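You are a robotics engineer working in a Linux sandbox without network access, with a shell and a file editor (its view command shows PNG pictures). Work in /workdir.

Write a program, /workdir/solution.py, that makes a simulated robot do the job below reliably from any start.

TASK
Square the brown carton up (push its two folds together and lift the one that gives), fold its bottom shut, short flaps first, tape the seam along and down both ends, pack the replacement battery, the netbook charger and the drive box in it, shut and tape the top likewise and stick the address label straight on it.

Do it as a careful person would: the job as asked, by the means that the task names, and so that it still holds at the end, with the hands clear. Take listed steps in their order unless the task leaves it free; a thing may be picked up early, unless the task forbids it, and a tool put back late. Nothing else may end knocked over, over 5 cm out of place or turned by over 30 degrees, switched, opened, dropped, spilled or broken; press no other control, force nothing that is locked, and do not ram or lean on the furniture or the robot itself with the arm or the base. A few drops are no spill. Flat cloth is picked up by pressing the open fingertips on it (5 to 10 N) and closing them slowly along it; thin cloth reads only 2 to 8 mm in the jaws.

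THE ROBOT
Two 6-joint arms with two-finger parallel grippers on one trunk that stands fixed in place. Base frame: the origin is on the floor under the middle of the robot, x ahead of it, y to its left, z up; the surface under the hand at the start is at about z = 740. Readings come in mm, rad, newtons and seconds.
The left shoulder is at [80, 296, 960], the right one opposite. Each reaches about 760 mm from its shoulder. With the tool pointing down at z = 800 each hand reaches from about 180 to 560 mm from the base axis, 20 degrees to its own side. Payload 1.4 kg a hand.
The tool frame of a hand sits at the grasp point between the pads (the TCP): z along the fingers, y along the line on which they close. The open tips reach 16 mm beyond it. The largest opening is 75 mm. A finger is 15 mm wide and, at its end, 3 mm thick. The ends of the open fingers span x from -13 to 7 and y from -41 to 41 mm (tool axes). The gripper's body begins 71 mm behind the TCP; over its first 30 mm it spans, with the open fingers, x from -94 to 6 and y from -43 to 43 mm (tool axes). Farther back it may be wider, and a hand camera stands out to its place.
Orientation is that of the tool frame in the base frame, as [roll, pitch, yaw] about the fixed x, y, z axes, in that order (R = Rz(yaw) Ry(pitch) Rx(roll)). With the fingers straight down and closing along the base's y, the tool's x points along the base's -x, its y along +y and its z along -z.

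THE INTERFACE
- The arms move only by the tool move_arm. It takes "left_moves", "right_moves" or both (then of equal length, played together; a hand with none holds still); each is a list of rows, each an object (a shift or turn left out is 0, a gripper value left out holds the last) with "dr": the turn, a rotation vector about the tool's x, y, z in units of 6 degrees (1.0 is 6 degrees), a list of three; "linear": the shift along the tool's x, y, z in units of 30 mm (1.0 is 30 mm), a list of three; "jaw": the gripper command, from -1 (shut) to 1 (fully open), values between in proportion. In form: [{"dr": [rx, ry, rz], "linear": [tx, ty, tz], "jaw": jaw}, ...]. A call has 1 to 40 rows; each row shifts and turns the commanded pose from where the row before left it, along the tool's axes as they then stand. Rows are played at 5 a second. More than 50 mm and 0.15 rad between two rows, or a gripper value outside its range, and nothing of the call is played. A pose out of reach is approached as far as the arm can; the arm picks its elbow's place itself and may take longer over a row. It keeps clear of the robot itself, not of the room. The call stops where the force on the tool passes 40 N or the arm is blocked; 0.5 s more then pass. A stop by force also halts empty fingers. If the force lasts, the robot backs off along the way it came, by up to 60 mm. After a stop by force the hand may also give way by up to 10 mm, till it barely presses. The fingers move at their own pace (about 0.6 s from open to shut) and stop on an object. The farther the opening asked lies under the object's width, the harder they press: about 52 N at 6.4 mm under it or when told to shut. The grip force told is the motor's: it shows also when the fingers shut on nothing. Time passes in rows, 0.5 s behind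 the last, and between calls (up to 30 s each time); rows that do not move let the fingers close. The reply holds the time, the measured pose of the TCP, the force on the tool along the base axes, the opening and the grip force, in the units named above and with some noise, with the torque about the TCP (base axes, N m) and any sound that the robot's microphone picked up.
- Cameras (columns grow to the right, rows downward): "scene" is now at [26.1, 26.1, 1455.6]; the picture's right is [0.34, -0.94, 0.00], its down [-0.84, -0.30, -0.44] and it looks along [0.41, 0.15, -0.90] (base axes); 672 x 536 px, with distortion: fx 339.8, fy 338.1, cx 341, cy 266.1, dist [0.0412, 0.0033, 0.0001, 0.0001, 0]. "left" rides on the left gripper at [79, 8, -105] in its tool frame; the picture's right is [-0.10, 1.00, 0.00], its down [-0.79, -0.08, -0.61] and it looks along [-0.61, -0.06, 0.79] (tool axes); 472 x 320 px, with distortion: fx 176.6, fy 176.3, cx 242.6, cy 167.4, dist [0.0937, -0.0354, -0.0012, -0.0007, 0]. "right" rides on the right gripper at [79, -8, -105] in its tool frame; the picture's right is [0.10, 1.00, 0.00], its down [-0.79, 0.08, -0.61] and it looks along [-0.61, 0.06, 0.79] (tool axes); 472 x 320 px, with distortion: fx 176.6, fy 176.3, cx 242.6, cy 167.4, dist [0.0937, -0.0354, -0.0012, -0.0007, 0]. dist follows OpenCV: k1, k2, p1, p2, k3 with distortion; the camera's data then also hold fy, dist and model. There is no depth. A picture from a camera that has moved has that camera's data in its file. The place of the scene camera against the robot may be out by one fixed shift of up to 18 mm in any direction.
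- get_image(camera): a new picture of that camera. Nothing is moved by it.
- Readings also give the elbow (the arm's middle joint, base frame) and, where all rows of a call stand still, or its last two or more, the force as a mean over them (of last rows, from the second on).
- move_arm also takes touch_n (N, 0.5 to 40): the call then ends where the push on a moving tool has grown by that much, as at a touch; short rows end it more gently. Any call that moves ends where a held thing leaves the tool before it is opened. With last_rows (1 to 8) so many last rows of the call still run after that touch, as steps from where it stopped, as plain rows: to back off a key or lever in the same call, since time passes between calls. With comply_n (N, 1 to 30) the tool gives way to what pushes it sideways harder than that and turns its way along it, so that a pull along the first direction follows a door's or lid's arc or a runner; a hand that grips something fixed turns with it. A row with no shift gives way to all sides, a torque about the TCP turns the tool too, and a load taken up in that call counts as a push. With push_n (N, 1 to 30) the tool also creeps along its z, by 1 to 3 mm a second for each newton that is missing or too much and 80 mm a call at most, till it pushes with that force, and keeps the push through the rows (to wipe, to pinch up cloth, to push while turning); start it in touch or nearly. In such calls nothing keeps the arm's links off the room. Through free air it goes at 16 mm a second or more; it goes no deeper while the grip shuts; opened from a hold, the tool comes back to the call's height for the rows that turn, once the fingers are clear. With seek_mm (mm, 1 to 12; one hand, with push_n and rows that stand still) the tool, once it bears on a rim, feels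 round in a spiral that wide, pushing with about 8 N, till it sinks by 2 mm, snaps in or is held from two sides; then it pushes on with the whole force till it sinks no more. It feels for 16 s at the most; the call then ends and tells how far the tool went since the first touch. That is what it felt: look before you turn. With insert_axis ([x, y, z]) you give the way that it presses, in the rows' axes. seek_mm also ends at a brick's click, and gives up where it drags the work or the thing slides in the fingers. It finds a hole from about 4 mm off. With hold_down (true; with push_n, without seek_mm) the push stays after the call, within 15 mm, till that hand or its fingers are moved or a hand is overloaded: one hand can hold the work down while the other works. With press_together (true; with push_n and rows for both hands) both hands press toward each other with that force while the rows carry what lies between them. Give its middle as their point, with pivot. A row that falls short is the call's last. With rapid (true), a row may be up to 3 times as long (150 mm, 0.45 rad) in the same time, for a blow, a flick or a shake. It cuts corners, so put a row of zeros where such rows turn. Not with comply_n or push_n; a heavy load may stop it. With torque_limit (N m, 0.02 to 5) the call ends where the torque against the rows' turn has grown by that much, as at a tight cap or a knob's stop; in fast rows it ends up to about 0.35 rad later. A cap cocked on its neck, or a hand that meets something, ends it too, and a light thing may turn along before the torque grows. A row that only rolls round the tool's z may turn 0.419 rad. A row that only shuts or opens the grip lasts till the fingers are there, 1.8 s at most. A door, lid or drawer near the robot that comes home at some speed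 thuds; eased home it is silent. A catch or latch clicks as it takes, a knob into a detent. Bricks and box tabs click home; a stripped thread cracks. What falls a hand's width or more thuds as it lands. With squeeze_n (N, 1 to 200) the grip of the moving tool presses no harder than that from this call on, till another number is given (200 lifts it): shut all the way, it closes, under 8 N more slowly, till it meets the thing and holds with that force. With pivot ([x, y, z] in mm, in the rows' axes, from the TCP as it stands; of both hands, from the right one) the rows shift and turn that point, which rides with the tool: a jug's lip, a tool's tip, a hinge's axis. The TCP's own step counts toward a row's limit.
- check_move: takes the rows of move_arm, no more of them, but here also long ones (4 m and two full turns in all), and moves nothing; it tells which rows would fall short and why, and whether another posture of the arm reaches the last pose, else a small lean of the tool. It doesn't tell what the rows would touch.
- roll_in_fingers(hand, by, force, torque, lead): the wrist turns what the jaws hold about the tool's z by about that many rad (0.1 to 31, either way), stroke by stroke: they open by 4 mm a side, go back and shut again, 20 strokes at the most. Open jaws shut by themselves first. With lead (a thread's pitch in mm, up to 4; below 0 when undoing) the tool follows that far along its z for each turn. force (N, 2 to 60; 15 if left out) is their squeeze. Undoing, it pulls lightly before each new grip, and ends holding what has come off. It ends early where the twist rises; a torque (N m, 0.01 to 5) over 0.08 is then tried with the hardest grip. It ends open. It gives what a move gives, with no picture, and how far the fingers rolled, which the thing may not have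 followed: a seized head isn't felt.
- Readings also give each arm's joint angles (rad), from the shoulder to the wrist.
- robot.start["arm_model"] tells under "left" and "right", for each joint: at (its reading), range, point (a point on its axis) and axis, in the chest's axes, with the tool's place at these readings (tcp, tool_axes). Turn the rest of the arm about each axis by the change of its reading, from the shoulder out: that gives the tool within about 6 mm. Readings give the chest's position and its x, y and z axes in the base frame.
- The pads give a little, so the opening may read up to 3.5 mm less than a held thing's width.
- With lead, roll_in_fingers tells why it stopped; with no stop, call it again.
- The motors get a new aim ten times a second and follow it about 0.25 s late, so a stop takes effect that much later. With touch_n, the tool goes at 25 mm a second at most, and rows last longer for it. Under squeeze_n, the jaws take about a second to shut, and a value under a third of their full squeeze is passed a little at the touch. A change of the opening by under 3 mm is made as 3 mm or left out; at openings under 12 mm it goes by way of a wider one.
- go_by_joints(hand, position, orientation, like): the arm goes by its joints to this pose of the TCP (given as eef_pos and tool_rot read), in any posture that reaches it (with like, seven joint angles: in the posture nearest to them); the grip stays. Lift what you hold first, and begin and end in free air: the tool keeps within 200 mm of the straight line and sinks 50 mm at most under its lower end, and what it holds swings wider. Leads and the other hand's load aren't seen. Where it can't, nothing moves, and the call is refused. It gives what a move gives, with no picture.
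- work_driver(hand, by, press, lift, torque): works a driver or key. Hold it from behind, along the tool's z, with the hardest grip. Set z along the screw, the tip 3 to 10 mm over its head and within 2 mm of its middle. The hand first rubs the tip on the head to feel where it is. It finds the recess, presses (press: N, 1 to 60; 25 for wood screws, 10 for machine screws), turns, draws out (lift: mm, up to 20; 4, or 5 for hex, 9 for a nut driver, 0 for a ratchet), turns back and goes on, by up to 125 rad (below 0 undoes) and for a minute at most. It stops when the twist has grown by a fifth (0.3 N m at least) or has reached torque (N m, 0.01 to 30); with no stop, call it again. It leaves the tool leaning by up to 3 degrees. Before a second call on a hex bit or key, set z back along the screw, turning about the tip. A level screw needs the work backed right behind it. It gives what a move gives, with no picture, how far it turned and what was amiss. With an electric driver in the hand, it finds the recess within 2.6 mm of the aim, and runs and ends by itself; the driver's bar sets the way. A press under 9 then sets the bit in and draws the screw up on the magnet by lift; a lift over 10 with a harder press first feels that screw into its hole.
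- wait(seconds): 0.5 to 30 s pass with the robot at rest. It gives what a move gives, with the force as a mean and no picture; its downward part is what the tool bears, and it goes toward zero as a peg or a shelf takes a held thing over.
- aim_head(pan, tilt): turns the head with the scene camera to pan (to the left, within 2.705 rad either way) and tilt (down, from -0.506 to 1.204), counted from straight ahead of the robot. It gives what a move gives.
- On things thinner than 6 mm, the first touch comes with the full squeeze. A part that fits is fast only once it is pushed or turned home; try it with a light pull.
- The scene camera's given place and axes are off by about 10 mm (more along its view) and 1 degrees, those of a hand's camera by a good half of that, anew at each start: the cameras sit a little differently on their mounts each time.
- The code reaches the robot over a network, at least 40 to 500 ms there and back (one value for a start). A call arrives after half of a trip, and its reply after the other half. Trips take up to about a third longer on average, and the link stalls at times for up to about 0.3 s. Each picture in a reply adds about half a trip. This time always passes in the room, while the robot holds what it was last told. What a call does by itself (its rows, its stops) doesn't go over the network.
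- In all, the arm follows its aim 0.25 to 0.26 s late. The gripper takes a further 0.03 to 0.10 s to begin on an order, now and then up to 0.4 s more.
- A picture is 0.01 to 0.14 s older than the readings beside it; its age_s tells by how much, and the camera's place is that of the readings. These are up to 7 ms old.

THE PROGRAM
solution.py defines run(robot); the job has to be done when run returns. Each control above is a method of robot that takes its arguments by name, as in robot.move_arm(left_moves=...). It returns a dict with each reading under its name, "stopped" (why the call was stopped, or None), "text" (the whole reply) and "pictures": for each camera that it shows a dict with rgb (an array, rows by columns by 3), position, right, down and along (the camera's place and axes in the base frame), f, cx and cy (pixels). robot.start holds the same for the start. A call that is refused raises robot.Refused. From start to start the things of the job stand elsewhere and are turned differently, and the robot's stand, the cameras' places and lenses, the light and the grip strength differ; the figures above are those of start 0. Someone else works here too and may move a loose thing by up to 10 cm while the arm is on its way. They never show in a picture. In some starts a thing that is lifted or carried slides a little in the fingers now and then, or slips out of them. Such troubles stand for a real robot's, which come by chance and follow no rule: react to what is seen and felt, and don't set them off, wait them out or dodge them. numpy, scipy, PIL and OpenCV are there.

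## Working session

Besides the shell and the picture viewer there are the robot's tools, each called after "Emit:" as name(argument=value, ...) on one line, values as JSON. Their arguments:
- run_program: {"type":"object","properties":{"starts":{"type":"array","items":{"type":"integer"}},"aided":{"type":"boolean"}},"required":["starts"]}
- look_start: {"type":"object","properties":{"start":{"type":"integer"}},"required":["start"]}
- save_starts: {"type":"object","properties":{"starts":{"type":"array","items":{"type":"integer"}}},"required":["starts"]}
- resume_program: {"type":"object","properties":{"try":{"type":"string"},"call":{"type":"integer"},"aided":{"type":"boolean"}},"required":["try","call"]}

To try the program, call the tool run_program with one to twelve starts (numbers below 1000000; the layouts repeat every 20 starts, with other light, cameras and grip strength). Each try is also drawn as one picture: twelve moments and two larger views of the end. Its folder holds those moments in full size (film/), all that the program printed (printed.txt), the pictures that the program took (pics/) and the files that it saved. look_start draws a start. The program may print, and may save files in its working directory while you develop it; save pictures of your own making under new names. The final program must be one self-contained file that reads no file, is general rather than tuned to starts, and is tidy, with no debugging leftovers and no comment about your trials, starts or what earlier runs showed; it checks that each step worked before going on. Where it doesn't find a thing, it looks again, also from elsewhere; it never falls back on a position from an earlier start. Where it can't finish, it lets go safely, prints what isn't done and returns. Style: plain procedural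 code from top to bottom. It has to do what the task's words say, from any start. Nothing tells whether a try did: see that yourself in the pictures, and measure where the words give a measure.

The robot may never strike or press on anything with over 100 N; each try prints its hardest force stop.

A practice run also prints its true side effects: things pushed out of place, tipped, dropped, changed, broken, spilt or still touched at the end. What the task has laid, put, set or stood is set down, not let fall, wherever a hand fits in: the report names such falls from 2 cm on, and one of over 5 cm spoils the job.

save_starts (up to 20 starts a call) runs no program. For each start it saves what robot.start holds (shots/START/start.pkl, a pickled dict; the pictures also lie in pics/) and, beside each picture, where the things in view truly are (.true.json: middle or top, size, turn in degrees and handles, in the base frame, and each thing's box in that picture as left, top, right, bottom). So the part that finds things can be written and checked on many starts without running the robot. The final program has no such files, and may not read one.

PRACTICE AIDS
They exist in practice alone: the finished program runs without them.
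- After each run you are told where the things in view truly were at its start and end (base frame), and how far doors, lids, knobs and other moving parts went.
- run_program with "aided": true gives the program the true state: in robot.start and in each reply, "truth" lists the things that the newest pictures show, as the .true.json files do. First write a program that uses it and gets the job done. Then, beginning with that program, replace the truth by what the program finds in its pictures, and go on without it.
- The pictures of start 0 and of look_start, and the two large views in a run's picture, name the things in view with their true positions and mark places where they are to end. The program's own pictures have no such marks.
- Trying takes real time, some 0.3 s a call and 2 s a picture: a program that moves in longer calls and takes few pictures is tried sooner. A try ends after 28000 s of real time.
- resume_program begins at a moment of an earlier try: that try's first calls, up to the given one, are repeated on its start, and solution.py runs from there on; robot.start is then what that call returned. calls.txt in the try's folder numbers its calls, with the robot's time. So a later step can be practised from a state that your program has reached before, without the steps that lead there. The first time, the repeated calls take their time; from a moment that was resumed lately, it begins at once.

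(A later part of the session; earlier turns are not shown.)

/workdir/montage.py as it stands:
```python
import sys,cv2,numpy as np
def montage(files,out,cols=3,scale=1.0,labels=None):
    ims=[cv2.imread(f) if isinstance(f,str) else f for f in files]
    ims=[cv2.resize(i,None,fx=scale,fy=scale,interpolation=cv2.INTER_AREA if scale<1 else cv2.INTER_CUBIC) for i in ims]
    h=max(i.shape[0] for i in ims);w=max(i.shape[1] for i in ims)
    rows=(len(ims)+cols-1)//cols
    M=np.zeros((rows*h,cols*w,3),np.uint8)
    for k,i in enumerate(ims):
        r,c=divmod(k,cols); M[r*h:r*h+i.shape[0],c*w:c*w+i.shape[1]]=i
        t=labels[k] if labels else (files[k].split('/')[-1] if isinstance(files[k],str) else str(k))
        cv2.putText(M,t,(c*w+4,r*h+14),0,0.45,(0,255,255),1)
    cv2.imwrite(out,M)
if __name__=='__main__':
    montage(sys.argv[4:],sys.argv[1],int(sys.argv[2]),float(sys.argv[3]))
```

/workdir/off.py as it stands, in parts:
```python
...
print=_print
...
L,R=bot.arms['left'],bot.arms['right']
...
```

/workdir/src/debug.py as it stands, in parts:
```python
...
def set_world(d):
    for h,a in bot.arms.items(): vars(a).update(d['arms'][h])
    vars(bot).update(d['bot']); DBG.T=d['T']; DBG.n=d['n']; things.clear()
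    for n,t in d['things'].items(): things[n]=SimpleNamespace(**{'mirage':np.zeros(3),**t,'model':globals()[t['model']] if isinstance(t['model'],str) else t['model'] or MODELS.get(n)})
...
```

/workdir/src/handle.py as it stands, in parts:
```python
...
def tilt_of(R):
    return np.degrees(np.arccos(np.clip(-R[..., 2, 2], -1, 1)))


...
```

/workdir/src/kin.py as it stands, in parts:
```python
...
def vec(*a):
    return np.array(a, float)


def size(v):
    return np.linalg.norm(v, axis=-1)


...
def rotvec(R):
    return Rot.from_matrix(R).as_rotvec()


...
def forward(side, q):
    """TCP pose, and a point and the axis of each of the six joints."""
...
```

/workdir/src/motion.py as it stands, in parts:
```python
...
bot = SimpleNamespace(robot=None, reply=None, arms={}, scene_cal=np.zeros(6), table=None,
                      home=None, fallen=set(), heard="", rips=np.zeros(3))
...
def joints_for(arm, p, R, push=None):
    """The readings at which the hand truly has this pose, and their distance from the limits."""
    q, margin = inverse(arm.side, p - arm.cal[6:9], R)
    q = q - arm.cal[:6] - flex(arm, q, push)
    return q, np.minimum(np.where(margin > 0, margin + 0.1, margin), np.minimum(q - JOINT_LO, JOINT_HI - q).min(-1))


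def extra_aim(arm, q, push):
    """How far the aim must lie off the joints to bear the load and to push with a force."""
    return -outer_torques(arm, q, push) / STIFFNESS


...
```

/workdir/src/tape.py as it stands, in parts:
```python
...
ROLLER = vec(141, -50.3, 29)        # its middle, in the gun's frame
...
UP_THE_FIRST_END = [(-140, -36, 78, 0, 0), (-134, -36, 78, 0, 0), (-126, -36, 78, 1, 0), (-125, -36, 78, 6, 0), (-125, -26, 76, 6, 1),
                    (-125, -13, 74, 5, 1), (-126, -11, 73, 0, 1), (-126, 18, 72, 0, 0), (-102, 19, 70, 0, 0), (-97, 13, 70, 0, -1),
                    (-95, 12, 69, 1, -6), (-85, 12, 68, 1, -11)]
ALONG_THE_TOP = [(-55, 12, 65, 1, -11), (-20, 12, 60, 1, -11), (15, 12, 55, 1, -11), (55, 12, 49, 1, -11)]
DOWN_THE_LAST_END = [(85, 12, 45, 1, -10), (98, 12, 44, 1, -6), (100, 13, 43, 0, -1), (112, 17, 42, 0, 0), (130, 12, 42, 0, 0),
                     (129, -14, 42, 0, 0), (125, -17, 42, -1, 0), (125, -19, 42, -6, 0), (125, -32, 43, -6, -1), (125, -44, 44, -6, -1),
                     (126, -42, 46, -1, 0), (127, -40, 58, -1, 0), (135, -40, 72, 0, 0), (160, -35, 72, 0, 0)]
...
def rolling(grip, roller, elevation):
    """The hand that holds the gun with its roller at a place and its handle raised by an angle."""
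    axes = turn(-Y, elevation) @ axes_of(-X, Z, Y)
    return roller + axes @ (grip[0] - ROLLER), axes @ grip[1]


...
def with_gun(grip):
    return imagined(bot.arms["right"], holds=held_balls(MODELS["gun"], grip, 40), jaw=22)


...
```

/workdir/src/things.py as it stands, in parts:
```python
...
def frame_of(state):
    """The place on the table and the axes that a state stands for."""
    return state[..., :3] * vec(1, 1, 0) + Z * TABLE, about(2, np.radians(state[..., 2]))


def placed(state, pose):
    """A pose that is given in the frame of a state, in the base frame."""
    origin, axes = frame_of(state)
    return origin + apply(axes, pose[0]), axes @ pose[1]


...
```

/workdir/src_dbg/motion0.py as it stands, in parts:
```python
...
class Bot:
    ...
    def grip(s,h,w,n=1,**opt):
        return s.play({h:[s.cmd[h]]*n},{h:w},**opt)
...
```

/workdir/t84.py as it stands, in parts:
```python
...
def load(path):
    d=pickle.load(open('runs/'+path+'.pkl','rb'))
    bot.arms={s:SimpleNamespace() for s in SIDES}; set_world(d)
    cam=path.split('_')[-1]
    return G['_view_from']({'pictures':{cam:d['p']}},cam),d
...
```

```bash
cd /workdir; grep -n "===== 15" -A40 runs/106_start166/log.txt | cut -c1-200; grep -n "===== 7" -A75 runs/106_start170/log.txt | cut -c1-220; grep -n "work_place" runs/106_start170/log.txt
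```

```text
210:===== 15 stick the label on t 2226.5
211-  [995] label_plan 14 right 1 35 [ 0. 22. 90.] 35.0
212-  [995] label_plan 14 right 1 35 [ 0. 22. 90.] 35.0
213-  [1007] take_label 0.3
214-  [1013] refit carton scene 0.49 [423.   26.1 172.2]
215-  [1015] refit carton scene 0.53 [322.3 176.7 180.7]
216-  [1015] locate carton scene 190 [322.3 176.7 180.7]
217-  [1019] refit carton scene 0.48 [306.  137.4 182.6]
218-  [1021] refit carton scene 0.59 [426.3  17.2 165.3]
219-  [1021] locate carton scene 192 [426.3  17.2 165.3]
220-  [1028] refit carton scene 0.46 [324.1  37.9 181.6]
221-  [1030] refit carton scene 0.53 [322.3 176.9 180.3]
222-  [1030] locate carton scene 192 [322.3 176.9 180.3]
223-  [1035] right hand out of reach, approached as far as the arm can: row 11 (row 11: the arm would meet the other arm; short by 6.0 mm and 0.0 rad)
224-  [1037] left hand out of reach, approached as far as the arm can: row 23 (row 23: the arm would meet the other arm; short by 7.0 mm and 0.017 rad)
225-  [1039] left hand out of reach, approached as far as the arm can: row 1 (row 1: the arm would meet the other arm; short by 16.0 mm and 0.052 rad)
226-  [1041] left hand out of reach, approached as far as the arm can: row 1 (row 1: the arm would meet the other arm; short by 18.0 mm and 0.052 rad)
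227-Trouble: the left arm was stopped on its way: row 1 (row 1: the arm would meet the other arm; short by 18.0 mm and 0.052 rad)
228-  [1043] right hand out of reach, approached as far as the arm can: row 4 (row 4: the arm would meet the other arm; short by 3.0 mm and 0.0 rad)
229-  [1050] refit feeder scene 0.60 [ 639.8 -300.1 -110.6]
230-  [1050] refit carton scene 0.41 [322.3 176.9 180.3]
231-  [1052] refit carton scene 0.56 [422.5  18.  165.3]
232-  [1052] locate carton scene 189 [422.5  18.  165.3]
233-  [1052] label_plan 14 right 1 35 [ 0. 22. 90.] 35.0
234-  [1052] label_plan 14 right 1 35 [ 0. 22. 90.] 35.0
235-  [1060] refit feeder right 0.46 [ 643.2 -302.7 -110.7]
236-  [1066] take_label 0.0
237-  [1072] refit carton scene 0.47 [423.4  27.6 173. ]
238-  [1074] refit carton scene 0.49 [422.3  22.3 170.3]
239-  [1079] refit carton scene 0.48 [425.1  28.1 173.6]
240-  [1125] refit carton scene 0.54 [423.3  17.9 165.1]
241-  [1127] refit label scene 0.20 [417.7  -3.3 255.1]
242-Trouble: the label does not lie straight on the carton
243-  [1129] refit feeder scene 0.58 [ 640.  -300.2 -110.5]
244-  [1129] refit carton scene 0.58 [422.7  18.2 165.3]
245-  [1129] label_plan 14 right 1 35 [ 0. 22. 90.] 35.0
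246-  [1129] label_plan 14 right 1 35 [ 0. 22. 90.] 35.0
247-  [1135] refit feeder right 0.56 [ 641.8 -302.3 -110.6]
248-  [1140] take_label 0.6
249-  [1144] refit carton scene 0.44 [323.3  26.7 180.3]
250-  [1146] refit carton scene 0.46 [423.   27.2 173. ]
86:===== 7 tape the bottom t 898.1
87-  [387] refit leaflet scene 0.50 [810.2 219.3 -89.4]
88-  [395] settle r [ 6. -1.  6.]
89-  [396] take gun right True 21.8
90-  [407] STOP stopped in row 7 (right hand): the arm was blocked; the commanded pose is now the measured one
91-  [417] grip_seen gun [-0.  1.  6.] [-0. -0. -0.]
92-  [422] heard: rip
93-  [424] heard: rip
94-  [429] heard: rip
95-  [430] heard: rip
96-  [430] run_roller [-4. -3.  4.] [2. 2. 0.] r [0. 0. 8.]
97-  [434] heard: rip
98-  [435] heard: rip, rip
99-  [436] heard: rip
100-  [437] heard: rip, rip
101-  [437] STOP stopped in row 15 (right hand): the arm was blocked; the commanded pose is now the measured one
102-  [439] run_roller [-5. -7.  4.] [2. 8. 0.] r [ 2.  3. 11.]
103-  [444] heard: rip, rip
104-  [446] heard: rip
105-  [447] STOP stopped in row 9 (right hand): the arm was blocked; the commanded pose is now the measured one
106-Trouble: the tape gun ran off its way
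107-  [451] STOP stopped in row 11 (right hand): the arm was blocked; the commanded pose is now the measured one
108-  [455] heard: snap
109-  [458] grip_seen gun [0. 0. 3.] [-0.  4. -0.]
110-  [462] set_down r [ 0. -1.  1.]
111-  [465] put_down right [ 531.8 -309.3   59.6]
112-  [468] refit leaflet scene 0.51 [810.1 219.3 -89.5]
113-  [468] refit carton scene 0.54 [405.5 131.3 184.7 161.   90.2  87.9  75.4  80.2   2. ]
114-  [470] refit carton scene 0.49 [404.2 131.5 184.9 161.   89.9  89.2  52.3  68.2   2.5]
115-  [470] refit carton scene 0.56 [406.1 131.4 184.7 161.   89.8  90.2  85.6  83.9   1. ]
116-  [470] tell_apart [406.1 131.4 184.7 161.   89.8  90.2  85.6  83.9   1. ]
117-  [480] take gun right True 21.8
118-  [483] STOP stopped in row 24 (right hand): the arm was blocked; the commanded pose is now the measured one
119-  [497] settle r [  2.   1. -19.]
120-  [503] grip_seen gun [-0.  0.  4.] [-0. -0. -0.]
121-  [508] heard: rip
122-  [510] heard: rip
123-  [515] heard: rip
124-  [516] run_roller [-4. -5.  5.] [2. 1. 0.] r [ 1.  2. 10.]
125-  [520] heard: rip
126-  [521] heard: rip, rip
127-  [522] heard: rip, rip
128-  [523] heard: rip, rip
129-  [523] run_roller [ -6. -10.   5.] [2. 8. 0.] r [ 2.  5. 13.]
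130-  [529] heard: rip, rip
131-  [530] heard: rip
132-  [532] STOP stopped in row 9 (right hand): the arm was blocked; the commanded pose is now the measured one
133-  [535] STOP stopped in row 10 (right hand): the arm was blocked; the commanded pose is now the measured one
134-  [539] STOP stopped in row 8 (right hand): the arm was blocked; the commanded pose is now the measured one
135-  [542] heard: rip
136-  [542] STOP stopped in row 7 (right hand): the arm was blocked; the commanded pose is now the measured one
137-Trouble: the tape gun ran off its way
138-  [545] heard: rip
139-  [546] STOP stopped in row 11 (right hand): the arm was blocked; the commanded pose is now the measured one
140-  [550] heard: snap
141-  [553] grip_seen gun [-0.  0. -0.] [-0.  3. -0.]
142-  [558] set_down r [ 0. -0.  0.]
143-  [561] put_down right [ 532.9 -308.7   59.8]
144-  [564] refit leaflet scene 0.56 [811.8 219.5 -89.7]
145-  [564] refit carton scene 0.48 [451.6 131.2 188.  161.   89.8  90.2  79.1  82.8  -1.4]
146-  [566] refit carton scene 0.49 [447.7 130.7 188.2 161.   89.9  90.4  50.8  38.2   1.4]
147-  [566] refit carton scene 0.54 [449.3 130.2 188.  161.   89.9  89.9  79.1  80.7  -0.1]
148-  [566] tell_apart [449.3 130.2 188.  161.   89.9  89.9  79.1  80.7  -0.1]
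149-  [573] refit carton scene 0.50 [448.6 129.3 187.7 161.   89.9  89.8  78.1  79.8  -1. ]
150-  [583] refit carton scene 0.51 [395.4 120.3 183.9 161.   89.8  89.9  82.6  76.7   1.3]
151-  [583] locate carton scene 16 [395.4 120.3 183.9 161.   89.8  89.9  82.6  76.7   1.3]
152-  [598] refit carton scene 0.50 [398.1 119.5 183.9 161.   89.7  89.8  78.7  70.8   1.2]
153-  [598] locate carton scene 13 [398.1 119.5 183.9 161.   89.7  89.8  78.7  70.8   1.2]
154-  [598] slide carton [410. 120. 180.] [398.1 119.5 183.9 161.   89.7  89.8  78.7  70.8   1.2]
155-  [607] take gun right True 21.8
156-  [620] settle r [-2. -1. 13.]
157-  [626] grip_seen gun [-1.  0.  3.] [-0. -0. -0.]
158-  [631] heard: rip
159-  [633] heard: rip
160-  [637] heard: rip
161-  [639] run_roller [-4. -4.  8.] [2. 1. 0.] r [ 1.  0. 12.]
6:  [68] work_place [410. 120. 180.]
```

```bash
cd /workdir; awk '$1>=400 && $1<=660' runs/106_start170/leads.txt | cut -c1-170; sed -n 161,185p runs/106_start170/log.txt | cut -c1-200; cat src/room.py
```

```text
  [639] run_roller [-4. -4.  8.] [2. 1. 0.] r [ 1.  0. 12.]
  [640] heard: rip
  [643] heard: rip
  [644] heard: rip
  [645] heard: rip, rip
  [646] heard: rip, rip
  [646] STOP stopped in row 15 (right hand): the arm was blocked; the commanded pose is now the measured one
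  [648] run_roller [-7. -7.  8.] [2. 7. 0.] r [ 2.  2. 14.]
  [650] settle l [-4.  2. -5.]
  [653] heard: rip, rip
  [654] heard: rip
  [656] STOP stopped in row 9 (right hand): the arm was blocked; the commanded pose is now the measured one
  [661] STOP stopped in row 8 (right hand): the arm was blocked; the commanded pose is now the measured one
  [664] heard: rip
  [664] STOP stopped in row 7 (right hand): the arm was blocked; the commanded pose is now the measured one
Trouble: the tape gun ran off its way
  [668] STOP stopped in row 11 (right hand): the arm was blocked; the commanded pose is now the measured one
  [672] heard: snap
  [675] grip_seen gun [-0.  0. -1.] [-0.  3. -0.]
  [682] set_down r [-1. -2.  2.]
  [685] put_down right [ 533.9 -306.5   60.6]
Not done 7 tape the bottom

# ---------------------------------------------------------------- keeping clear of things

HAND = np.array([(-12, 22, -86, 26), (-12, -22, -86, 26), (-72, 22, -86, 26), (-72, -22, -86, 26), (-44, 0, -125, 36),
                 (20, 0, -128, 10), (48, 0, -124, 10), (90, 0, -112, 21)], float)     # balls: tool x, y, z, radius
FINGER = np.array([(0, 2, 10, 6), (-4, 3, -3, 8), (-10, 5, -20, 12), (-16, 8, -38, 16), (-10, 14, -58, 17),
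                   (-40, 10, -60, 15)], float)
CHEST = part((0, 0, 800), (163, 435, 63), UNSEEN)
SHOULDERS = np.array([(52, 300, 957, 71), (52, -300, 957, 71)], float)
NECK = part((0, 0, 1200), (45, 45, 300), UNSEEN, 30)
PARKED = vec(-0.95, 0.0, 1.25, 1.2, np.pi / 2, 0)
NOBODY = np.array([[0, 0, -999, 1.0]])


def hand_balls(jaw, holds=()):
    """Balls that cover the fingers (the first twelve), what they hold and the hand, in the tool's axes."""
    finger = FINGER + vec(0, jaw / 2, 0, 0)
    return np.vstack([finger, finger * vec(1, -1, 1, 1), np.reshape(holds, (-1, 4)), HAND])


def balls_at(pose, balls):
    return with_radii(pose[0][..., None, :] + balls[:, :3] @ back(pose[1]), balls[:, 3])


def body(arm, q, jaw=None, holds=None):
    """The balls of the hand, and then those of the arm."""
    p, R, pts, axes = forward(arm.side, q + arm.cal[:6])
    hand = hand_balls(arm.jaw if jaw is None else jaw, arm.holds if holds is None else holds)
    shoulder, elbow, wrist, knuckle = (pts[..., i, :] for i in (1, 2, 3, 4))
    along = (245 * (wrist - elbow) + 60 * np.cross(axes[..., 2, :], wrist - elbow)) / (245 ** 2 + 60 ** 2)
    links = [knuckle, knuckle + axes[..., 4, :] * (50 if arm.side == "left" else -50), elbow]
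    links += [wrist - along * d for d in range(0, 251, 50)] + [elbow + (shoulder - elbow) * u for u in (0.25, 0.5)]
    middles = np.concatenate([p[..., None, :] + hand[:, :3] @ back(R), np.stack(links, -2)], -2) + arm.cal[6:9]
    return with_radii(middles, np.r_[hand[:, 3], 40, 36, 55, [42] * 6, 45, 45])


def corner_gap(a, b):
    return np.where((a > 0) & (b > 0), np.sqrt(a * a + b * b), np.maximum(a, b))


def box_gap(balls, box):
    """Each ball's distance from a part."""
    x, y, z = np.moveaxis(np.abs((balls[..., :3] - box[0]) @ box[1]) - box[2], -1, 0)
    return corner_gap(corner_gap(x + box[4], y + box[4]) - box[4], z) - balls[..., 3]


def ball_gap(a, b):
    """Each of the balls a's distance from the nearest of the balls b."""
    square = (a[..., :3] ** 2).sum(-1)[..., None] + (b[..., :3] ** 2).sum(-1)[..., None, :] - 2 * a[..., :3] @ back(b[..., :3])
    return (np.sqrt(np.maximum(square, 0)) - b[..., None, :, 3]).min(-1) - a[..., 3]


def thing_gap(balls, thing, state=None):
    return np.min([box_gap(balls, piece) for piece in parts_of(thing, state)], axis=0)


def imagined(arm, **changes):
    return SimpleNamespace(**{**vars(arm), **changes})


def other(arm):
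    return bot.arms["right" if arm.side == "left" else "left"]


def gaps(balls, partner=NOBODY, skip=()):
    """Each ball's distance from the table, the things on it, the trunk and the other arm."""
    gap = np.minimum(np.minimum(box_gap(balls, CHEST), box_gap(balls, NECK)), ball_gap(balls, partner) - 25)
    if "table" not in skip:
        gap = np.minimum(gap, balls[..., 2] - balls[..., 3] - TABLE)
    for thing in things.values():
        if thing.name not in skip:
            gap = np.minimum(gap, thing_gap(balls, thing))
    return gap


def trunk_gap(arm, q, jaw=None):
    """How far the arm is from where the robot, which goes by its readings, would take it for touching the trunk."""
    jaw = arm.jaw if jaw is None else jaw
    balls = body(imagined(arm, cal=np.zeros(15)), q, jaw, [(-79, y, -60, 19) for y in (10 + jaw / 2, -10 - jaw / 2)])
    return np.minimum(box_gap(balls, CHEST).min(-1), ball_gap(balls[..., :24, :], SHOULDERS).min(-1))


def ease_of(arm, pose, touching=(), partner=None, jaw=None, without=()):
    """How comfortable poses are: the least of their clearance in mm and their joints' room.

    The fingers and what they hold may be at the things named in touching; those named in without don't count."""
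    q, margin = joints_for(arm, *pose)
    ease = np.array(np.degrees(margin) * 1.5 - 50 * (margin < 0))
    partner = body(other(arm), other(arm).q) if partner is None else partner
    near, clearance = 12 + len(arm.holds), []
    for batch in np.array_split(q[margin >= 0], 1 + np.sum(margin >= 0) // 400):
        balls = body(arm, batch, jaw)
        clearance.append(np.min([gaps(balls[:, :near], partner, touching + without).min(-1),
                                 gaps(balls[:, near:], partner, without).min(-1), trunk_gap(arm, batch, jaw) - 5], axis=0))
    ease[margin >= 0] = np.minimum(ease[margin >= 0], np.concatenate(clearance))
    return ease[()]


def pressing_ease(arm, pose, push):
    """How well the hand can push with a force: the robot refuses an aim that is near its chest or far from the hand."""
    q = joints_for(arm, *pose)[0]
    aim = q + extra_aim(arm, q, push)
    return np.minimum(trunk_gap(arm, aim, 30), 45 + 4 * size(push) - size(forward(arm.side, aim)[0] - forward(arm.side, q)[0]))


def joint_steps(vias, step):
    """Joint angles along straight legs from via to via, about step rad apart."""
    legs = []
    for a, b in zip(vias, vias[1:]):
        length = np.abs((b - a) * vec(1.5, 1.5, 1.2, 1, 1, 0.7)).max()
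        legs.append(a + (b - a) * eased(int(np.ceil(length / step)) + 1)[:, None])
    return np.vstack(legs)


def wrist_reach(q):
    """How far the wrist lies ahead of the shoulder's upright axis; the arm can't follow a pose across it."""
    return forward("left", q * vec(0, 1, 1, 1, 1, 1))[2][..., 4, 0] - 60


def route(arm, goal, want=30.0):
    """Joint angles along a way to the goal angles that keeps clear, or None."""
    start = joints_for(arm, *arm.goal)[0]
    partner = body(other(arm), other(arm).q)

    def clearance(q):
        return np.concatenate([gaps(body(arm, q), partner), trunk_gap(arm, q)[..., None]], -1)

    def lifted(q):
        p, R = forward(arm.side, q)[:2]
        return inverse(arm.side, p + chance.uniform((-20, -30, 20), (60, 30, 140)), R)[0]

    ends = [(q, clearance(q)) for q in (start, goal)]
    chance, up = np.random.default_rng(0), vec(0, -0.3, -0.1, 0.1, 0, 0)
    lowest = np.maximum(JOINT_LO + 0.1, vec(-9, -9, 0.45, -9, -9, -9))
    least, best = np.inf, None
    for trial in range(600):
        if trial == 0:
            vias = []
        elif trial < 8:
            vias = [(start + goal) / 2 + up * trial / 2] if trial % 2 else [start + up * trial / 3, goal + up * trial / 3]
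        elif trial % 6 == 3:
            vias = [lifted(start), lifted(goal)]
            vias.insert(1, (vias[0] + vias[1]) / 2 + up * chance.uniform(0, 2))
        elif trial % 3 == 2 and len(best) > 2:
            vias = [q + chance.normal(0, 0.12, 6) for q in best[1:-1]]
        else:
            vias = [start + (goal - start) * u + up * chance.uniform(0, 2) + chance.normal(0, min(0.15 + trial / 400, 0.7), 6)
                    for u in ((0.5,), (0.15, 0.85))[trial % 2]]
        vias = [start] + [np.clip(q, lowest, JOINT_HI - 0.1) for q in vias] + [goal]
        qs = joint_steps(vias, 0.09)
        allowed = np.minimum(*[gap - 3 + 25 * np.abs(qs - q).max(1)[:, None] for q, gap in ends])
        lack = max((np.minimum(allowed, want) - clearance(qs)).max(), 100 - wrist_reach(qs).min())
        if lack < least:
            least, best = lack, vias
        if least <= trial / 25 and least < want - 8:
            return joint_steps(best, 0.085)
    return None


def travel(arm, pose):
    """Take a hand through free air to a pose. If it ends far from its aim, the robot's aim is no longer the one assumed."""
    goal, margin = joints_for(arm, *pose)
    for trial in range(3):
        qs = route(arm, np.clip(goal, JOINT_LO + 0.02, JOINT_HI - 0.02)) if margin > -0.07 else None
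        if qs is None:
            raise Trouble("the %s arm finds no free way" % arm.side)
        stopped = follow((arm, list(zip(*true_pose(arm.side, qs + flex(arm, qs), arm.cal))), np.zeros(3)))
        if not stopped and (np.abs(arm.bias).max() < 0.05 or trial):
            return
        if bot.reply["stopped"]:
            break
        if not stopped:
            take_aim(arm, False)
    raise Trouble("the %s arm was stopped on its way: %s" % (arm.side, stopped))


def park(*arms):
    for arm in arms:
        if np.abs(arm.q - PARKED).max() > 0.15:
            travel(arm, true_pose(arm.side, PARKED, arm.cal))
```

```bash
cd /workdir; sed -n '405,409p;435,449p' runs/106_start170/calls.txt | cut -c1-300; ls runs/106_start170/film; grep -c STOP runs/106_start*/log.txt; grep -h work_place runs/106_start*/log.txt; cat tmp/a0.txt tmp/a1.txt | wc -l
```

```text
405 956.9 s move_arm
406 959.4 s move_arm
407 962.0 s move_arm
408 963.0 s go_by_joints
409 964.0 s go_by_joints
435 1023.7 s move_arm
436 1027.2 s move_arm
437 1031.4 s move_arm
438 1032.4 s go_by_joints
439 1033.4 s go_by_joints
440 1038.6 s move_arm
441 1040.0 s move_arm
442 1042.3 s move_arm
443 1044.8 s move_arm
444 1048.2 s move_arm
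445 1050.8 s move_arm
446 1052.9 s move_arm
447 1056.0 s move_arm
448 1057.0 s go_by_joints
449 1058.0 s go_by_joints
00_0s.png
01_99s.png
02_204s.png
03_389s.png
04_590s.png
05_703s.png
06_906s.png
07_1104s.png
08_1324s.png
09_1365s.png
10_1456s.png
11_1622s.png
runs/106_start160/log.txt:0
runs/106_start161/log.txt:11
runs/106_start162/log.txt:3
runs/106_start163/log.txt:4
runs/106_start164/log.txt:0
runs/106_start165/log.txt:5
runs/106_start166/log.txt:2
runs/106_start167/log.txt:5
runs/106_start168/log.txt:10
runs/106_start169/log.txt:2
runs/106_start170/log.txt:16
runs/106_start171/log.txt:3
  [66] work_place [425.  80. 165.]
  [69] work_place [425. 120. 170.]
  [67] work_place [440.  60. 160.]
  [64] work_place [425.  80. 165.]
  [65] work_place [440.  60. 160.]
  [66] work_place [425.  20. 165.]
  [66] work_place [425.  20. 165.]
  [66] work_place [425. 120. 170.]
  [65] work_place [425.  80. 165.]
  [65] work_place [425.  80. 165.]
  [68] work_place [410. 120. 180.]
  [65] work_place [425.  20. 170.]
80
```

```bash
cd /workdir; export OMP_NUM_THREADS=1 OPENBLAS_NUM_THREADS=1; for s in 161 162 163 165 167 168 169 171; do echo == $s; awk '/=====/{st=$2} /STOP/{printf "%s:%s%s ", st, $1, substr($7,2,1)} END{print ""}' runs/106_start$s/log.txt; done
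cat > tmp/s3.py <<'EOF'
exec(open('off.py').read())
for s in range(161,172):
    set_world(pickle.load(open(f'runs/106_start{s}/ck_7.pkl','rb')))
    arm=with_gun(bot.grip); grip=bot.grip; arm.load=(4.5,(vec(20,0,29)-grip[0])@grip[1]); arm.point=(ROLLER-grip[0])@grip[1]; arm.push=np.zeros(3)
    print(s,bot.work,'lean %.0f'%tilt_of(grip[1]),'bias',np.degrees(R.bias))
    for top in (164,):
      row=[]
      for x,z,el,px,pz in [UP_THE_FIRST_END[i] for i in (0,3,11)]+ALONG_THE_TOP[1::2]+[DOWN_THE_LAST_END[i] for i in (0,4,7,9,13)]:
        pose=placed(bot.work,rolling(grip,vec(x,0,top+z),el)); push=frame_of(bot.work)[1]@vec(px,0,pz)
        q,m=joints_for(arm,*pose,push); ex=extra_aim(arm,q,push); a=forward('right',q+ex); b=forward('right',q)
        row.append('%3.0f/%2.0f/%2.0f'%(size(a[0]-b[0]),np.degrees(size(rotvec(a[1].T@b[1]))),np.degrees(q[2])))
      print('   ',*row)
EOF
python tmp/s3.py
```

```text
== 161
1:[81]l 6:[368]r 7:[447]r 7:[450]r 7:[453]r 7:[456]r 10:[578]l 12:[799]r 13:[881]r 13:[884]r 13:[887]r 
== 162
9:[521]l 10:[555]l 10:[663]l 
== 163
3:[160]r 9:[521]l 13:[830]r 13:[833]r 
== 165
3:[150]l 9:[464]l 10:[533]l 13:[718]r 13:[785]r 
== 167
3:[186]r 7:[416]r 7:[419]r 13:[774]r 13:[777]r 
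== 168
3:[203]l 7:[421]r 7:[424]r 7:[427]r 9:[519]l 9:[521]l 12:[737]r 13:[811]r 13:[814]r 13:[817]r 
== 169
3:[205]r 9:[529]l 
== 171
2:[232]l 3:[264]r 7:[522]r 
161 [425. 120. 170.] lean 10 bias [-0.1 -0.4  0.4 -0.8 -0.   0.3]
     50/ 9/67  51/11/72  74/15/88  81/17/108  82/17/124  67/13/128  49/ 9/130  63/13/134  56/12/136  51/ 9/125
162 [440.  60. 160.] lean 10 bias [-0.  -0.5  0.4 -0.9  0.   0.3]
     51/10/86  49/11/90  82/18/100  87/19/116  82/16/128  64/13/130  45/ 8/130  55/12/135  49/11/138  52/ 9/129
163 [425.  80. 165.] lean 10 bias [-0.2 -0.8 -0.1 -0.6  0.2  0.7]
     49/10/83  49/11/87  77/17/99  84/18/116  82/17/130  66/13/133  46/ 8/133  57/13/138  51/12/140  51/ 9/131
164 [440.  60. 160.] lean 10 bias [ 0.1 -0.1 -0.1 -0.4 -0.3  0.2]
     50/10/88  49/11/92  78/16/102  83/17/117  77/15/128  59/11/130  42/ 7/130  52/11/134  46/11/137  50/ 9/129
165 [425.  20. 165.] lean 10 bias [ 0.3 -0.7 -0.1 -0.3 -0.1  0.5]
     42/ 9/90  46/12/95  66/15/107  76/17/125  80/17/140  64/13/143  44/ 8/144  54/12/150  47/12/152  48/ 9/141
166 [425.  20. 165.] lean 10 bias [-0.2 -0.7  0.  -0.2 -0.1  0.4]
     45/ 9/91  45/11/95  72/17/107  80/18/125  81/17/140  64/13/143  43/ 8/145  52/12/150  46/11/153  49/ 9/141
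167 [425. 120. 170.] lean 10 bias [-0.  -1.3  0.8 -0.3  0.1  0.3]
     51/10/69  51/11/74  80/17/89  87/19/108  86/18/124  70/14/127  49/ 9/129  63/13/133  56/12/136  52/10/125
168 [425.  80. 165.] lean 10 bias [-0.1 -0.1 -0.4 -0.3 -0.1  0.3]
     47/ 9/80  49/11/84  70/14/97  77/16/114  76/15/128  60/12/131  45/ 8/132  56/12/136  50/11/139  49/ 9/129
169 [425.  80. 165.] lean 10 bias [-0.  -0.  -1.   0.2  0.   0.6]
     50/10/83  49/11/87  77/16/99  84/17/116  81/16/129  64/12/132  45/ 8/132  55/12/137  49/11/139  51/ 9/130
170 [410. 120. 180.] lean 10 bias [ 0.1 -0.6  0.4 -0.6  0.   0.4]
     49/10/57  49/11/64  79/19/85  87/21/109  94/21/130  80/18/136  52/10/141  71/16/145  62/14/147  51/10/132
171 [425.  20. 170.] lean 20 bias [-0.1 -0.9  0.3 -0.2  0.1  0.3]
     44/ 9/70  50/13/75  71/17/93  80/18/116  83/18/134  66/14/139  42/ 8/142  55/12/147  49/11/150  47/ 9/134
```

```bash
cd /workdir; cat tmp/a0.txt tmp/a1.txt | sort | awk '{ if ($NF!="[]") print; else n++ } END {print n, "clean"}'; wc -l runs/10[345]*/leads.txt | tail -1; grep -h STOP runs/10[345]*/leads.txt | grep " r " | head -70 | cut -c1-140; grep -n "JOINT_LO\|JOINT_HI" src/kin.py | head -3
```

```text
090_start47 [200. 325.] ['carton s0.50 f0.58 e4']
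099_start85 [205. 410.] ['battery s0.77 f0.79 e37']
103_start111 [315. 275.] ['carton s0.58 f0.53 e295']
103_start119 [205. 335.] ['carton s0.53 f0.67 e15']
104_start127 [210. 370.] ['drive box s0.87 f1.00 e35', 'battery s0.96 f0.91 e38']
104_start131 [315. 275.] ['leaflet s0.84 f0.51 e45', 'feeder s0.86 f0.76 e55', 'gun s0.97 f0.74 e52', 'carton s0.60 f0.53 e349', 'drive box s0.83 f0.95 e35']
104_start135 [235. 420.] ['carton s0.54 f0.70 e8']
105_start147 [205. 320.] ['carton s0.47 f0.75 e12']
105_start151 [280. 275.] ['carton s0.53 f0.75 e8']
105_start155 [260. 470.] ['drive box s0.86 f1.00 e38', 'charger s0.92 f0.90 e37']
106_start160 [205. 465.] ['battery s0.66 f0.85 e468']
73 clean
  1336 total
465 r dr 18.0 dp 87 [-30. -16. -80.] [ 0.8  2.4  2.4 10.7 -2.   5.7] F [ 1. -0. -0.] STOP
468 r dr 17.3 dp 85 [-26. -19. -79.] [ 0.7  1.9  2.5 10.9 -2.5  6.8] F [ 1. -0.  0.] STOP
835 r dr 16.5 dp 87 [-38. -44. -64.] [ 0.2  3.6  1.7 10.2  1.8  2. ] F [-0.  0.  2.] STOP
923 r dr 17.5 dp 86 [-32. -20. -77.] [ 0.9  2.   2.6 10.6 -1.7  5.4] F [ 1.  1. -1.] STOP
206 r dr 2.2 dp 8 [-6.  4.  4.] [ 0.7 -1.3 -0.5  1.  -1.6  0.7] F [ 1. -0. -0.] STOP
461 r dr 1.1 dp 6 [-4.  1. -4.] [-0.4 -0.   1.4 -0.9 -0.8  0.2] F [ 0. -0. -0.] STOP
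160 r dr 28.0 dp 112 [-21.  98.  49.] [  4.6  -0.1   1.4  10.4 -24.7   6.3] F [ 0. -2. -0.] STOP
201 r dr 2.5 dp 7 [-5.  5.  2.] [ 0.3 -1.2 -0.8  1.8 -2.3  0.8] F [ 0.  0. -0.] STOP
474 r dr 19.9 dp 94 [-23. -19. -89.] [ 0.2  2.6  2.2 12.6 -1.6  5. ] F [-0.  0.  0.] STOP
477 r dr 19.5 dp 94 [-27. -19. -88.] [ 0.6  2.   2.7 12.  -2.8  7. ] F [ 0. -0. -1.] STOP
967 r dr 18.5 dp 84 [-32. -15. -76.] [ 0.4  2.1  2.1 12.  -1.4  3.4] F [ 0. -0.  0.] STOP
194 r dr 30.8 dp 121 [ -9. 103.  64.] [  5.8  -1.4  -1.4   1.8 -30.4   7.7] F [ 0. -2. -1.] STOP
196 r dr 30.0 dp 115 [-12. 100.  55.] [  5.7  -0.4  -0.5   0.1 -29.7   7.4] F [ 0. -3. -1.] STOP
231 r dr 32.8 dp 124 [ 11. 105.  65.] [  5.8  -1.1  -1.3  -2.6 -32.5   8.1] F [-0. -2. -0.] STOP
237 r dr 37.5 dp 148 [ -5. 124.  80.] [  7.2  -2.6  -1.2   2.8 -36.8   9.9] F [-0. -2. -0.] STOP
239 r dr 36.7 dp 146 [ -6. 122.  81.] [  7.2  -3.1  -0.9   2.6 -36.1   9.6] F [ 0. -1.  0.] STOP
273 r dr 31.9 dp 117 [-4. 99. 62.] [  4.9  -1.4   0.1   0.9 -31.6   7.4] F [ 0. -2.  0.] STOP
279 r dr 37.0 dp 145 [  0. 123.  77.] [  7.3  -2.3  -1.    1.7 -36.5  10.1] F [-0. -2.  0.] STOP
281 r dr 36.1 dp 141 [ -1. 119.  75.] [  7.1  -1.9  -1.1   1.9 -35.6   9.6] F [-0. -2.  1.] STOP
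360 r dr 3.2 dp 10 [-9.  4. -2.] [ 0.5 -0.4 -0.6  1.1 -3.   1. ] F [0. 1. 1.] STOP
628 r dr 21.7 dp 93 [-30. -20. -86.] [ 0.6  1.6  3.2 12.8 -1.7  6.8] F [1. 1. 0.] STOP
1055 r dr 20.3 dp 87 [-35. -18. -78.] [ 0.8  1.6  2.6 12.4 -1.6  6.2] F [0. 0. 0.] STOP
473 r dr 12.0 dp 67 [ 1. -0. 67.] [ 0.2 -2.  -2.1 -7.4  0.6 -2.6] F [-1.  1.  0.] STOP
476 r dr 12.8 dp 69 [ 2.  0. 69.] [ 0.1 -2.  -2.  -8.3  0.5 -3.6] F [-0.  0. -1.] STOP
479 r dr 12.7 dp 67 [ 3.  2. 67.] [-0.1 -1.6 -1.9 -8.7 -0.1 -3.2] F [ 0. -0. -1.] STOP
485 r dr 12.8 dp 68 [-1. -2. 67.] [-0.1 -1.8 -1.8 -9.  -0.9 -3.6] F [ 0. -0. -2.] STOP
529 r dr 13.5 dp 73 [-2. -0. 73.] [-0.  -3.2 -2.  -7.3 -0.7 -1.3] F [ 2.  1. -2.] STOP
567 r dr 12.7 dp 68 [ 2. -2. 68.] [ 0.  -2.3 -1.7 -8.   0.3 -3.1] F [-1. -0. -0.] STOP
570 r dr 13.9 dp 73 [ 2. -0. 73.] [ 0.2 -2.2 -1.8 -9.2  0.4 -3.6] F [-1.  1. -2.] STOP
573 r dr 13.3 dp 69 [ 2.  2. 69.] [ 0.  -1.8 -1.8 -9.2  0.2 -3.2] F [ 0. -0. -1.] STOP
579 r dr 14.4 dp 75 [-1. -1. 75.] [  0.1  -1.7  -2.1 -10.2  -0.4  -3.8] F [-1. -0. -2.] STOP
627 r dr 13.3 dp 68 [ 0.  2. 68.] [ 0.  -2.9 -1.6 -7.5 -1.2 -1.4] F [ 0. -0. -2.] STOP
636 r dr 14.2 dp 77 [-0. -2. 77.] [-0.2 -3.3 -2.5 -7.1 -0.4 -1.6] F [ 0. -1. -2.] STOP
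657 r dr 9.3 dp 51 [ 2. -2. 51.] [ 0.  -1.8 -1.5 -5.6  0.5 -1.5] F [-1. -0. -1.] STOP
660 r dr 13.4 dp 69 [ 1. -2. 69.] [ 0.1 -1.9 -1.6 -9.2  0.5 -2.9] F [-1. -1.  0.] STOP
663 r dr 13.7 dp 71 [ 2. -2. 71.] [-0.1 -1.9 -1.7 -9.3  0.1 -3.5] F [ 0. -0. -1.] STOP
666 r dr 13.2 dp 68 [ 1.  1. 68.] [-0.1 -1.6 -1.8 -9.1 -0.3 -3.2] F [ 0. -1. -1.] STOP
671 r dr 14.8 dp 76 [ 1. -5. 76.] [ -0.1  -1.8  -1.9 -10.3   0.   -3.3] F [-0. -0. -1.] STOP
236 r dr 31.3 dp 144 [-16. 131.  57.] [  7.3  -0.    0.6  10.3 -28.8   7.3] F [-1. -2.  0.] STOP
670 r dr 22.0 dp 95 [-30. -19. -88.] [ 0.   1.1  3.2 13.8 -2.9  7.5] F [ 1.  0. -0.] STOP
468 r dr 19.2 dp 88 [-27. -17. -82.] [ 0.2  1.8  2.7 11.8 -1.8  5.8] F [ 0. -1. -0.] STOP
471 r dr 18.0 dp 86 [-24. -17. -81.] [ 0.4  2.   2.7 10.7 -2.1  7.1] F [-0.  0. -0.] STOP
870 r dr 18.1 dp 85 [-31. -17. -77.] [ 0.4  2.1  2.6 10.9 -1.3  4.6] F [-0. -0.  1.] STOP
238 r dr 3.8 dp 11 [-8.  7. -1.] [ 0.4 -0.7 -0.6  1.3 -3.6  0.2] F [0. 0. 1.] STOP
972 r dr 18.2 dp 84 [-31. -16. -76.] [ 0.6  2.1  2.1 11.3 -2.2  5.7] F [1. 0. 2.] STOP
178 r dr 27.2 dp 111 [-24. 100.  43.] [  4.9  -0.    1.8   9.7 -23.9   6.3] F [ 0. -2.  0.] STOP
869 r dr 17.3 dp 87 [15. 53. 68.] [ 1.5 -1.7 -3.5 -9.  -6.6 -2.2] F [-2. -2.  0.] STOP
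873 r dr 16.9 dp 86 [15. 54. 65.] [ 2.  -1.7 -3.1 -9.4 -5.4 -2. ] F [-2. -2.  1.] STOP
186 r dr 2.0 dp 11 [-5.  6.  8.] [ 0.5 -1.1 -1.4  2.2 -1.6  1.1] F [ 0. -1.  1.] STOP
393 r dr 2.2 dp 12 [ 8. -0.  9.] [-0.1 -0.7 -0.7 -0.3 -1.2 -0.2] F [-1. -0. -0.] STOP
481 r dr 19.8 dp 91 [-28. -17. -85.] [ 0.3  2.1  2.5 12.2 -2.   6.1] F [ 1. -0. -0.] STOP
991 r dr 19.3 dp 88 [-33. -14. -80.] [ 0.3  2.3  2.6 11.5 -1.5  4.5] F [0. 1. 0.] STOP
994 r dr 19.9 dp 92 [-34. -17. -83.] [ 0.5  2.2  2.5 12.1 -1.6  5.5] F [1. 1. 0.] STOP
997 r dr 19.4 dp 93 [-31. -20. -85.] [ 0.5  2.2  2.7 11.8 -2.1  6.1] F [-0.  0.  1.] STOP
218 r dr 4.2 dp 13 [-10.   8.   0.] [ 0.6 -1.  -0.9  1.  -3.7  1.1] F [-0.  0.  1.] STOP
983 r dr 20.5 dp 94 [-32. -17. -87.] [ 0.4  2.8  2.2 12.2 -1.6  5.5] F [-0.  0.  1.] STOP
986 r dr 20.5 dp 97 [-33. -20. -88.] [ 0.6  2.3  2.8 12.1 -2.   6.5] F [ 0. -0.  0.] STOP
989 r dr 19.5 dp 94 [-29. -21. -87.] [ 0.7  2.2  2.6 11.7 -2.   7.5] F [-0. -0.  1.] STOP
473 r dr 17.4 dp 80 [-29. -14. -73.] [ 0.5  1.8  2.6 10.6 -1.4  4.3] F [-0.  0. -0.] STOP
476 r dr 17.7 dp 83 [-29. -15. -76.] [ 0.7  1.9  2.3 11.1 -1.7  5.1] F [ 0. -0.  0.] STOP
479 r dr 16.7 dp 82 [-25. -17. -76.] [ 0.5  1.8  2.6 10.2 -2.2  6.1] F [-1.  0. -1.] STOP
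856 r dr 17.0 dp 88 [-48. -43. -60.] [ 0.1  3.2  2.3 10.5  0.8  2.1] F [-1. -1.  2.] STOP
912 r dr 17.0 dp 75 [-31. -12. -68.] [ 0.4  1.9  1.8 10.9 -1.1  3.6] F [ 0. -1.  0.] STOP
915 r dr 17.4 dp 80 [-32. -15. -71.] [ 0.5  1.9  2.3 10.5 -1.6  4.7] F [-0.  1.  1.] STOP
918 r dr 17.5 dp 83 [-32. -19. -74.] [ 0.7  1.7  2.6 10.6 -1.6  5.5] F [-1.  1.  1.] STOP
921 r dr 16.5 dp 80 [-27. -20. -73.] [ 0.7  1.8  2.3 10.3 -1.8  6.5] F [-1.  1.  0.] STOP
219 r dr 3.1 dp 12 [-10.   6.   4.] [ 0.9 -1.5 -0.7  1.4 -2.5  1.1] F [-1.  0. -1.] STOP
438 r dr 12.1 dp 66 [ 1.  1. 66.] [ 0.  -1.7 -3.2 -6.5 -0.1 -0.8] F [-1. -1. -2.] STOP
464 r dr 12.9 dp 68 [ 1.  0. 68.] [-0.  -2.7 -1.8 -7.2 -0.3 -1.6] F [ 1. -1. -2.] STOP
497 r dr 13.9 dp 74 [ 7.  6. 73.] [ -0.3  -1.9  -1.9 -10.    0.5  -3.9] F [-0. -1. -2.] STOP
20:JOINT_LO = np.array([-2.583, -1.536, 0.035, -1.536, 0.035, -2.059])
21:JOINT_HI = np.array([3.019, 2.059, 3.054, 1.536, 3.107, 2.059])
125:    return q, np.minimum(np.minimum(q - JOINT_LO, JOINT_HI - q).min(-1), (a + b - d) / 100)
```

```bash
cd /workdir; cat > tmp/s4.py <<'EOF'
import glob,re,numpy as np
rows=[]
for f in sorted(glob.glob('runs/*/leads.txt')):
    for l in open(f):
        n=[float(x) for x in re.findall(r'-?\d+\.?\d*',l)]
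        if len(n)==15: rows.append((f[5:-10],l.split()[1],'STOP' in l,n))
import collections
print(len(rows))
for name,sel in (('carry',lambda n:n[5]>0.85*n[2]),('press',lambda n:n[5]<-0.6*n[2])):
    print(name)
    by=collections.defaultdict(lambda:[[],[]])
    for r,s,st,n in rows:
        if s=='r' and sel(n) and n[2]>40: by[r][st].append(n)
    for r,(ok,bad) in by.items():
        f=lambda a:'n%2d dp %3.0f-%3.0f dr %4.1f-%4.1f j4 %4.1f-%4.1f'%(len(a),min(x[2] for x in a),max(x[2] for x in a),min(x[1] for x in a),max(x[1] for x in a),min(abs(x[9]) for x in a),max(abs(x[9]) for x in a)) if a else '-'
        if bad or name=='carry' and len(ok)>3: print('  ',r,'OK',f(ok),'| STOP',f(bad))
EOF
python tmp/s4.py
```

```text
2795
carry
   077_start20 OK n11 dp  41- 71 dr  8.6-12.4 j4  3.7- 6.7 | STOP n 1 dp  89- 89 dr 15.5-15.5 j4  7.1- 7.1
   090_start50 OK - | STOP n 2 dp  62- 67 dr 11.4-12.7 j4  5.8- 7.8
   095_start70 OK - | STOP n17 dp  57- 80 dr 10.5-14.5 j4  4.4-10.3
   098_start70 OK - | STOP n 7 dp  59- 76 dr 11.3-15.0 j4  7.0-10.2
   099_start78 OK - | STOP n33 dp  43- 73 dr  7.9-14.6 j4  5.5- 9.6
   099_start81 OK n 5 dp  60- 78 dr 11.3-18.1 j4  5.5- 9.0 | STOP -
   099_start87 OK n 4 dp  60- 75 dr 12.3-17.9 j4  6.8- 9.4 | STOP -
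   103_start110 OK n 2 dp  62- 69 dr 10.0-10.5 j4  4.3- 5.6 | STOP n16 dp  51- 77 dr  9.3-14.8 j4  5.6-10.3
   104_start130 OK - | STOP n10 dp  63- 79 dr 12.1-15.7 j4  6.5-10.7
   104_start134 OK n 5 dp  61- 70 dr 10.3-11.5 j4  4.7- 6.4 | STOP -
   105_start146 OK n 4 dp  61- 65 dr 10.2-10.7 j4  3.2- 6.2 | STOP -
press
   090_start43 OK n11 dp  60- 83 dr  1.6-18.6 j4  4.2-13.0 | STOP n 4 dp  79- 92 dr  1.7-20.1 j4 11.8-12.2
   090_start44 OK n19 dp  62-113 dr 11.7-24.1 j4  4.8-13.4 | STOP n 1 dp 138-138 dr 29.6-29.6 j4 16.8-16.8
   090_start45 OK n16 dp  63- 78 dr 10.8-16.4 j4  3.5-11.2 | STOP n 1 dp  42- 42 dr  4.1- 4.1 j4  2.7- 2.7
   090_start46 OK n17 dp  60-142 dr  8.3-18.5 j4  2.5-11.5 | STOP n 2 dp  43-165 dr  1.8-18.6 j4  4.8- 5.7
   090_start50 OK n 3 dp  61- 79 dr  8.9-11.2 j4  2.0- 2.8 | STOP n 1 dp  95- 95 dr 10.0-10.0 j4  3.0- 3.0
   095_start52 OK n12 dp  63- 94 dr 11.0-23.1 j4  3.1-13.4 | STOP n 9 dp  95-114 dr 22.2-26.1 j4 13.5-15.7
   095_start54 OK n11 dp  66- 88 dr 11.0-17.2 j4  4.3-10.3 | STOP n 9 dp  89-114 dr 19.7-24.2 j4 12.3-14.6
   095_start55 OK n11 dp  60- 97 dr 11.0-20.6 j4  4.8-12.6 | STOP n 8 dp  99-118 dr 21.5-25.2 j4 13.0-15.1
   095_start56 OK n14 dp  61- 95 dr 10.5-19.7 j4  4.6-12.2 | STOP n 7 dp 100-112 dr 21.1-24.1 j4 13.1-14.9
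   095_start57 OK n13 dp  60- 92 dr 11.1-18.6 j4  5.1-11.6 | STOP n 6 dp  95-107 dr 20.4-22.7 j4 12.6-13.8
   095_start59 OK n12 dp  70-100 dr 11.2-20.5 j4  3.9-12.9 | STOP n 6 dp 102-115 dr 20.9-23.3 j4 12.7-14.1
   095_start62 OK n11 dp  60-100 dr 10.1-22.3 j4  2.9-13.8 | STOP n 1 dp 108-108 dr 23.1-23.1 j4 14.5-14.5
   095_start63 OK n10 dp  60- 97 dr 10.3-17.4 j4  3.7-10.5 | STOP n 8 dp  89-110 dr 19.8-23.4 j4 12.2-14.2
   095_start68 OK n 3 dp  67- 74 dr 11.8-12.8 j4  4.3- 7.2 | STOP n 5 dp  87-106 dr 18.8-22.4 j4 11.3-14.0
   095_start70 OK n11 dp  60-104 dr  9.9-22.3 j4  3.6-13.0 | STOP n11 dp 109-124 dr 23.3-27.1 j4 14.1-15.9
   095_start73 OK n10 dp  60- 90 dr 10.4-18.4 j4  3.9-11.8 | STOP n 7 dp  91-106 dr 19.4-22.1 j4 11.4-13.9
   099_start80 OK n 9 dp  61- 85 dr 10.3-17.7 j4  4.3-11.1 | STOP n 1 dp 173-173 dr 25.8-25.8 j4  4.8- 4.8
   099_start81 OK n 6 dp  66- 77 dr 11.6-17.3 j4  4.3- 9.8 | STOP n 8 dp  79- 92 dr 18.0-21.4 j4 11.0-12.9
   099_start83 OK n13 dp  62- 89 dr 10.1-18.1 j4  3.2-11.5 | STOP n 4 dp  86- 96 dr 17.6-18.9 j4 10.9-12.1
   099_start88 OK n15 dp  62- 77 dr 11.7-16.5 j4  4.4- 9.9 | STOP n 7 dp  76- 93 dr 15.4-21.0 j4  9.8-13.2
   099_start91 OK n20 dp  61- 89 dr 10.4-21.1 j4  3.9-12.9 | STOP n 1 dp  96- 96 dr 21.6-21.6 j4 13.0-13.0
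   099_start92 OK n22 dp  62- 93 dr  9.5-19.9 j4  2.6-11.9 | STOP n 3 dp  95-100 dr 20.2-21.3 j4 12.2-12.5
   103_start101 OK n17 dp  64- 89 dr 11.6-17.4 j4  5.1-10.2 | STOP n 4 dp  85- 87 dr 16.5-18.0 j4 10.2-10.9
   103_start107 OK n17 dp  65- 88 dr 10.7-19.0 j4  4.3-12.2 | STOP n 3 dp  84- 94 dr 18.5-19.9 j4 12.0-12.6
   103_start109 OK n13 dp  62- 84 dr 10.7-20.3 j4  3.9-12.1 | STOP n 2 dp  87- 93 dr 20.3-21.7 j4 12.4-12.8
   103_start111 OK n20 dp  62- 89 dr 11.6-21.2 j4  5.0-12.9 | STOP n 1 dp  95- 95 dr 22.0-22.0 j4 13.8-13.8
   103_start113 OK n15 dp  62- 84 dr 11.1-18.6 j4  4.6-11.5 | STOP n 3 dp  85- 88 dr 18.0-19.2 j4 10.7-11.8
   103_start117 OK n18 dp  63- 90 dr 11.4-18.0 j4  4.7-12.0 | STOP n 1 dp  84- 84 dr 18.2-18.2 j4 11.3-11.3
   104_start123 OK n11 dp  62- 86 dr 11.1-19.1 j4  5.1-11.7 | STOP n 4 dp  88- 93 dr 19.3-19.9 j4 11.5-12.2
   104_start126 OK n16 dp  64- 93 dr 10.4-19.7 j4  4.1-11.8 | STOP n 3 dp  94- 97 dr 19.5-20.5 j4 11.7-12.2
   104_start128 OK n11 dp  61- 76 dr 10.4-16.2 j4  4.0- 9.6 | STOP n 8 dp  75- 88 dr 16.5-17.7 j4 10.2-11.1
   104_start134 OK n23 dp  63- 90 dr  9.5-19.5 j4  2.7-11.8 | STOP n 3 dp  90- 93 dr 18.5-20.5 j4 11.0-12.2
   104_start135 OK n16 dp  68- 96 dr 11.3-20.5 j4  4.1-11.9 | STOP n 3 dp  98-101 dr 20.4-21.3 j4 12.3-12.4
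   105_start141 OK n12 dp  63- 85 dr 10.2-18.5 j4  3.4-10.9 | STOP n 5 dp  83- 92 dr 17.6-19.3 j4 10.5-11.7
   105_start145 OK n32 dp  65-119 dr 11.7-22.6 j4  2.7-12.3 | STOP n 1 dp  83- 83 dr 17.3-17.3 j4 10.7-10.7
   105_start146 OK n16 dp  65- 91 dr 10.5-19.3 j4  4.1-11.8 | STOP n 3 dp  95- 97 dr 20.5-21.0 j4 12.4-12.6
   105_start147 OK n17 dp  62- 91 dr 10.9-19.3 j4  4.7-11.9 | STOP n 5 dp  90- 96 dr 18.9-20.5 j4 11.3-13.3
   105_start148 OK n13 dp  62- 80 dr 11.8-17.0 j4  4.6-10.3 | STOP n 5 dp  76- 87 dr 17.2-18.3 j4 10.3-11.6
   105_start151 OK n19 dp  61- 91 dr  7.2-20.8 j4  1.7-12.3 | STOP n 3 dp  92-114 dr  9.6-20.9 j4 12.4-15.5
   105_start152 OK n13 dp  64- 93 dr 11.2-20.2 j4  3.8-12.2 | STOP n 1 dp  95- 95 dr 21.7-21.7 j4 13.1-13.1
   105_start153 OK n14 dp  61- 90 dr 10.9-17.8 j4  4.0-11.6 | STOP n 4 dp  85- 90 dr 18.5-18.9 j4 11.3-12.4
   105_start154 OK n14 dp  61- 89 dr 10.2-19.4 j4  4.5-11.8 | STOP n 5 dp  87- 94 dr 19.3-20.5 j4 11.6-12.4
   105_start155 OK n19 dp  62- 92 dr  5.1-19.4 j4  0.6-11.9 | STOP n 1 dp  98- 98 dr 20.9-20.9 j4 12.6-12.6
```

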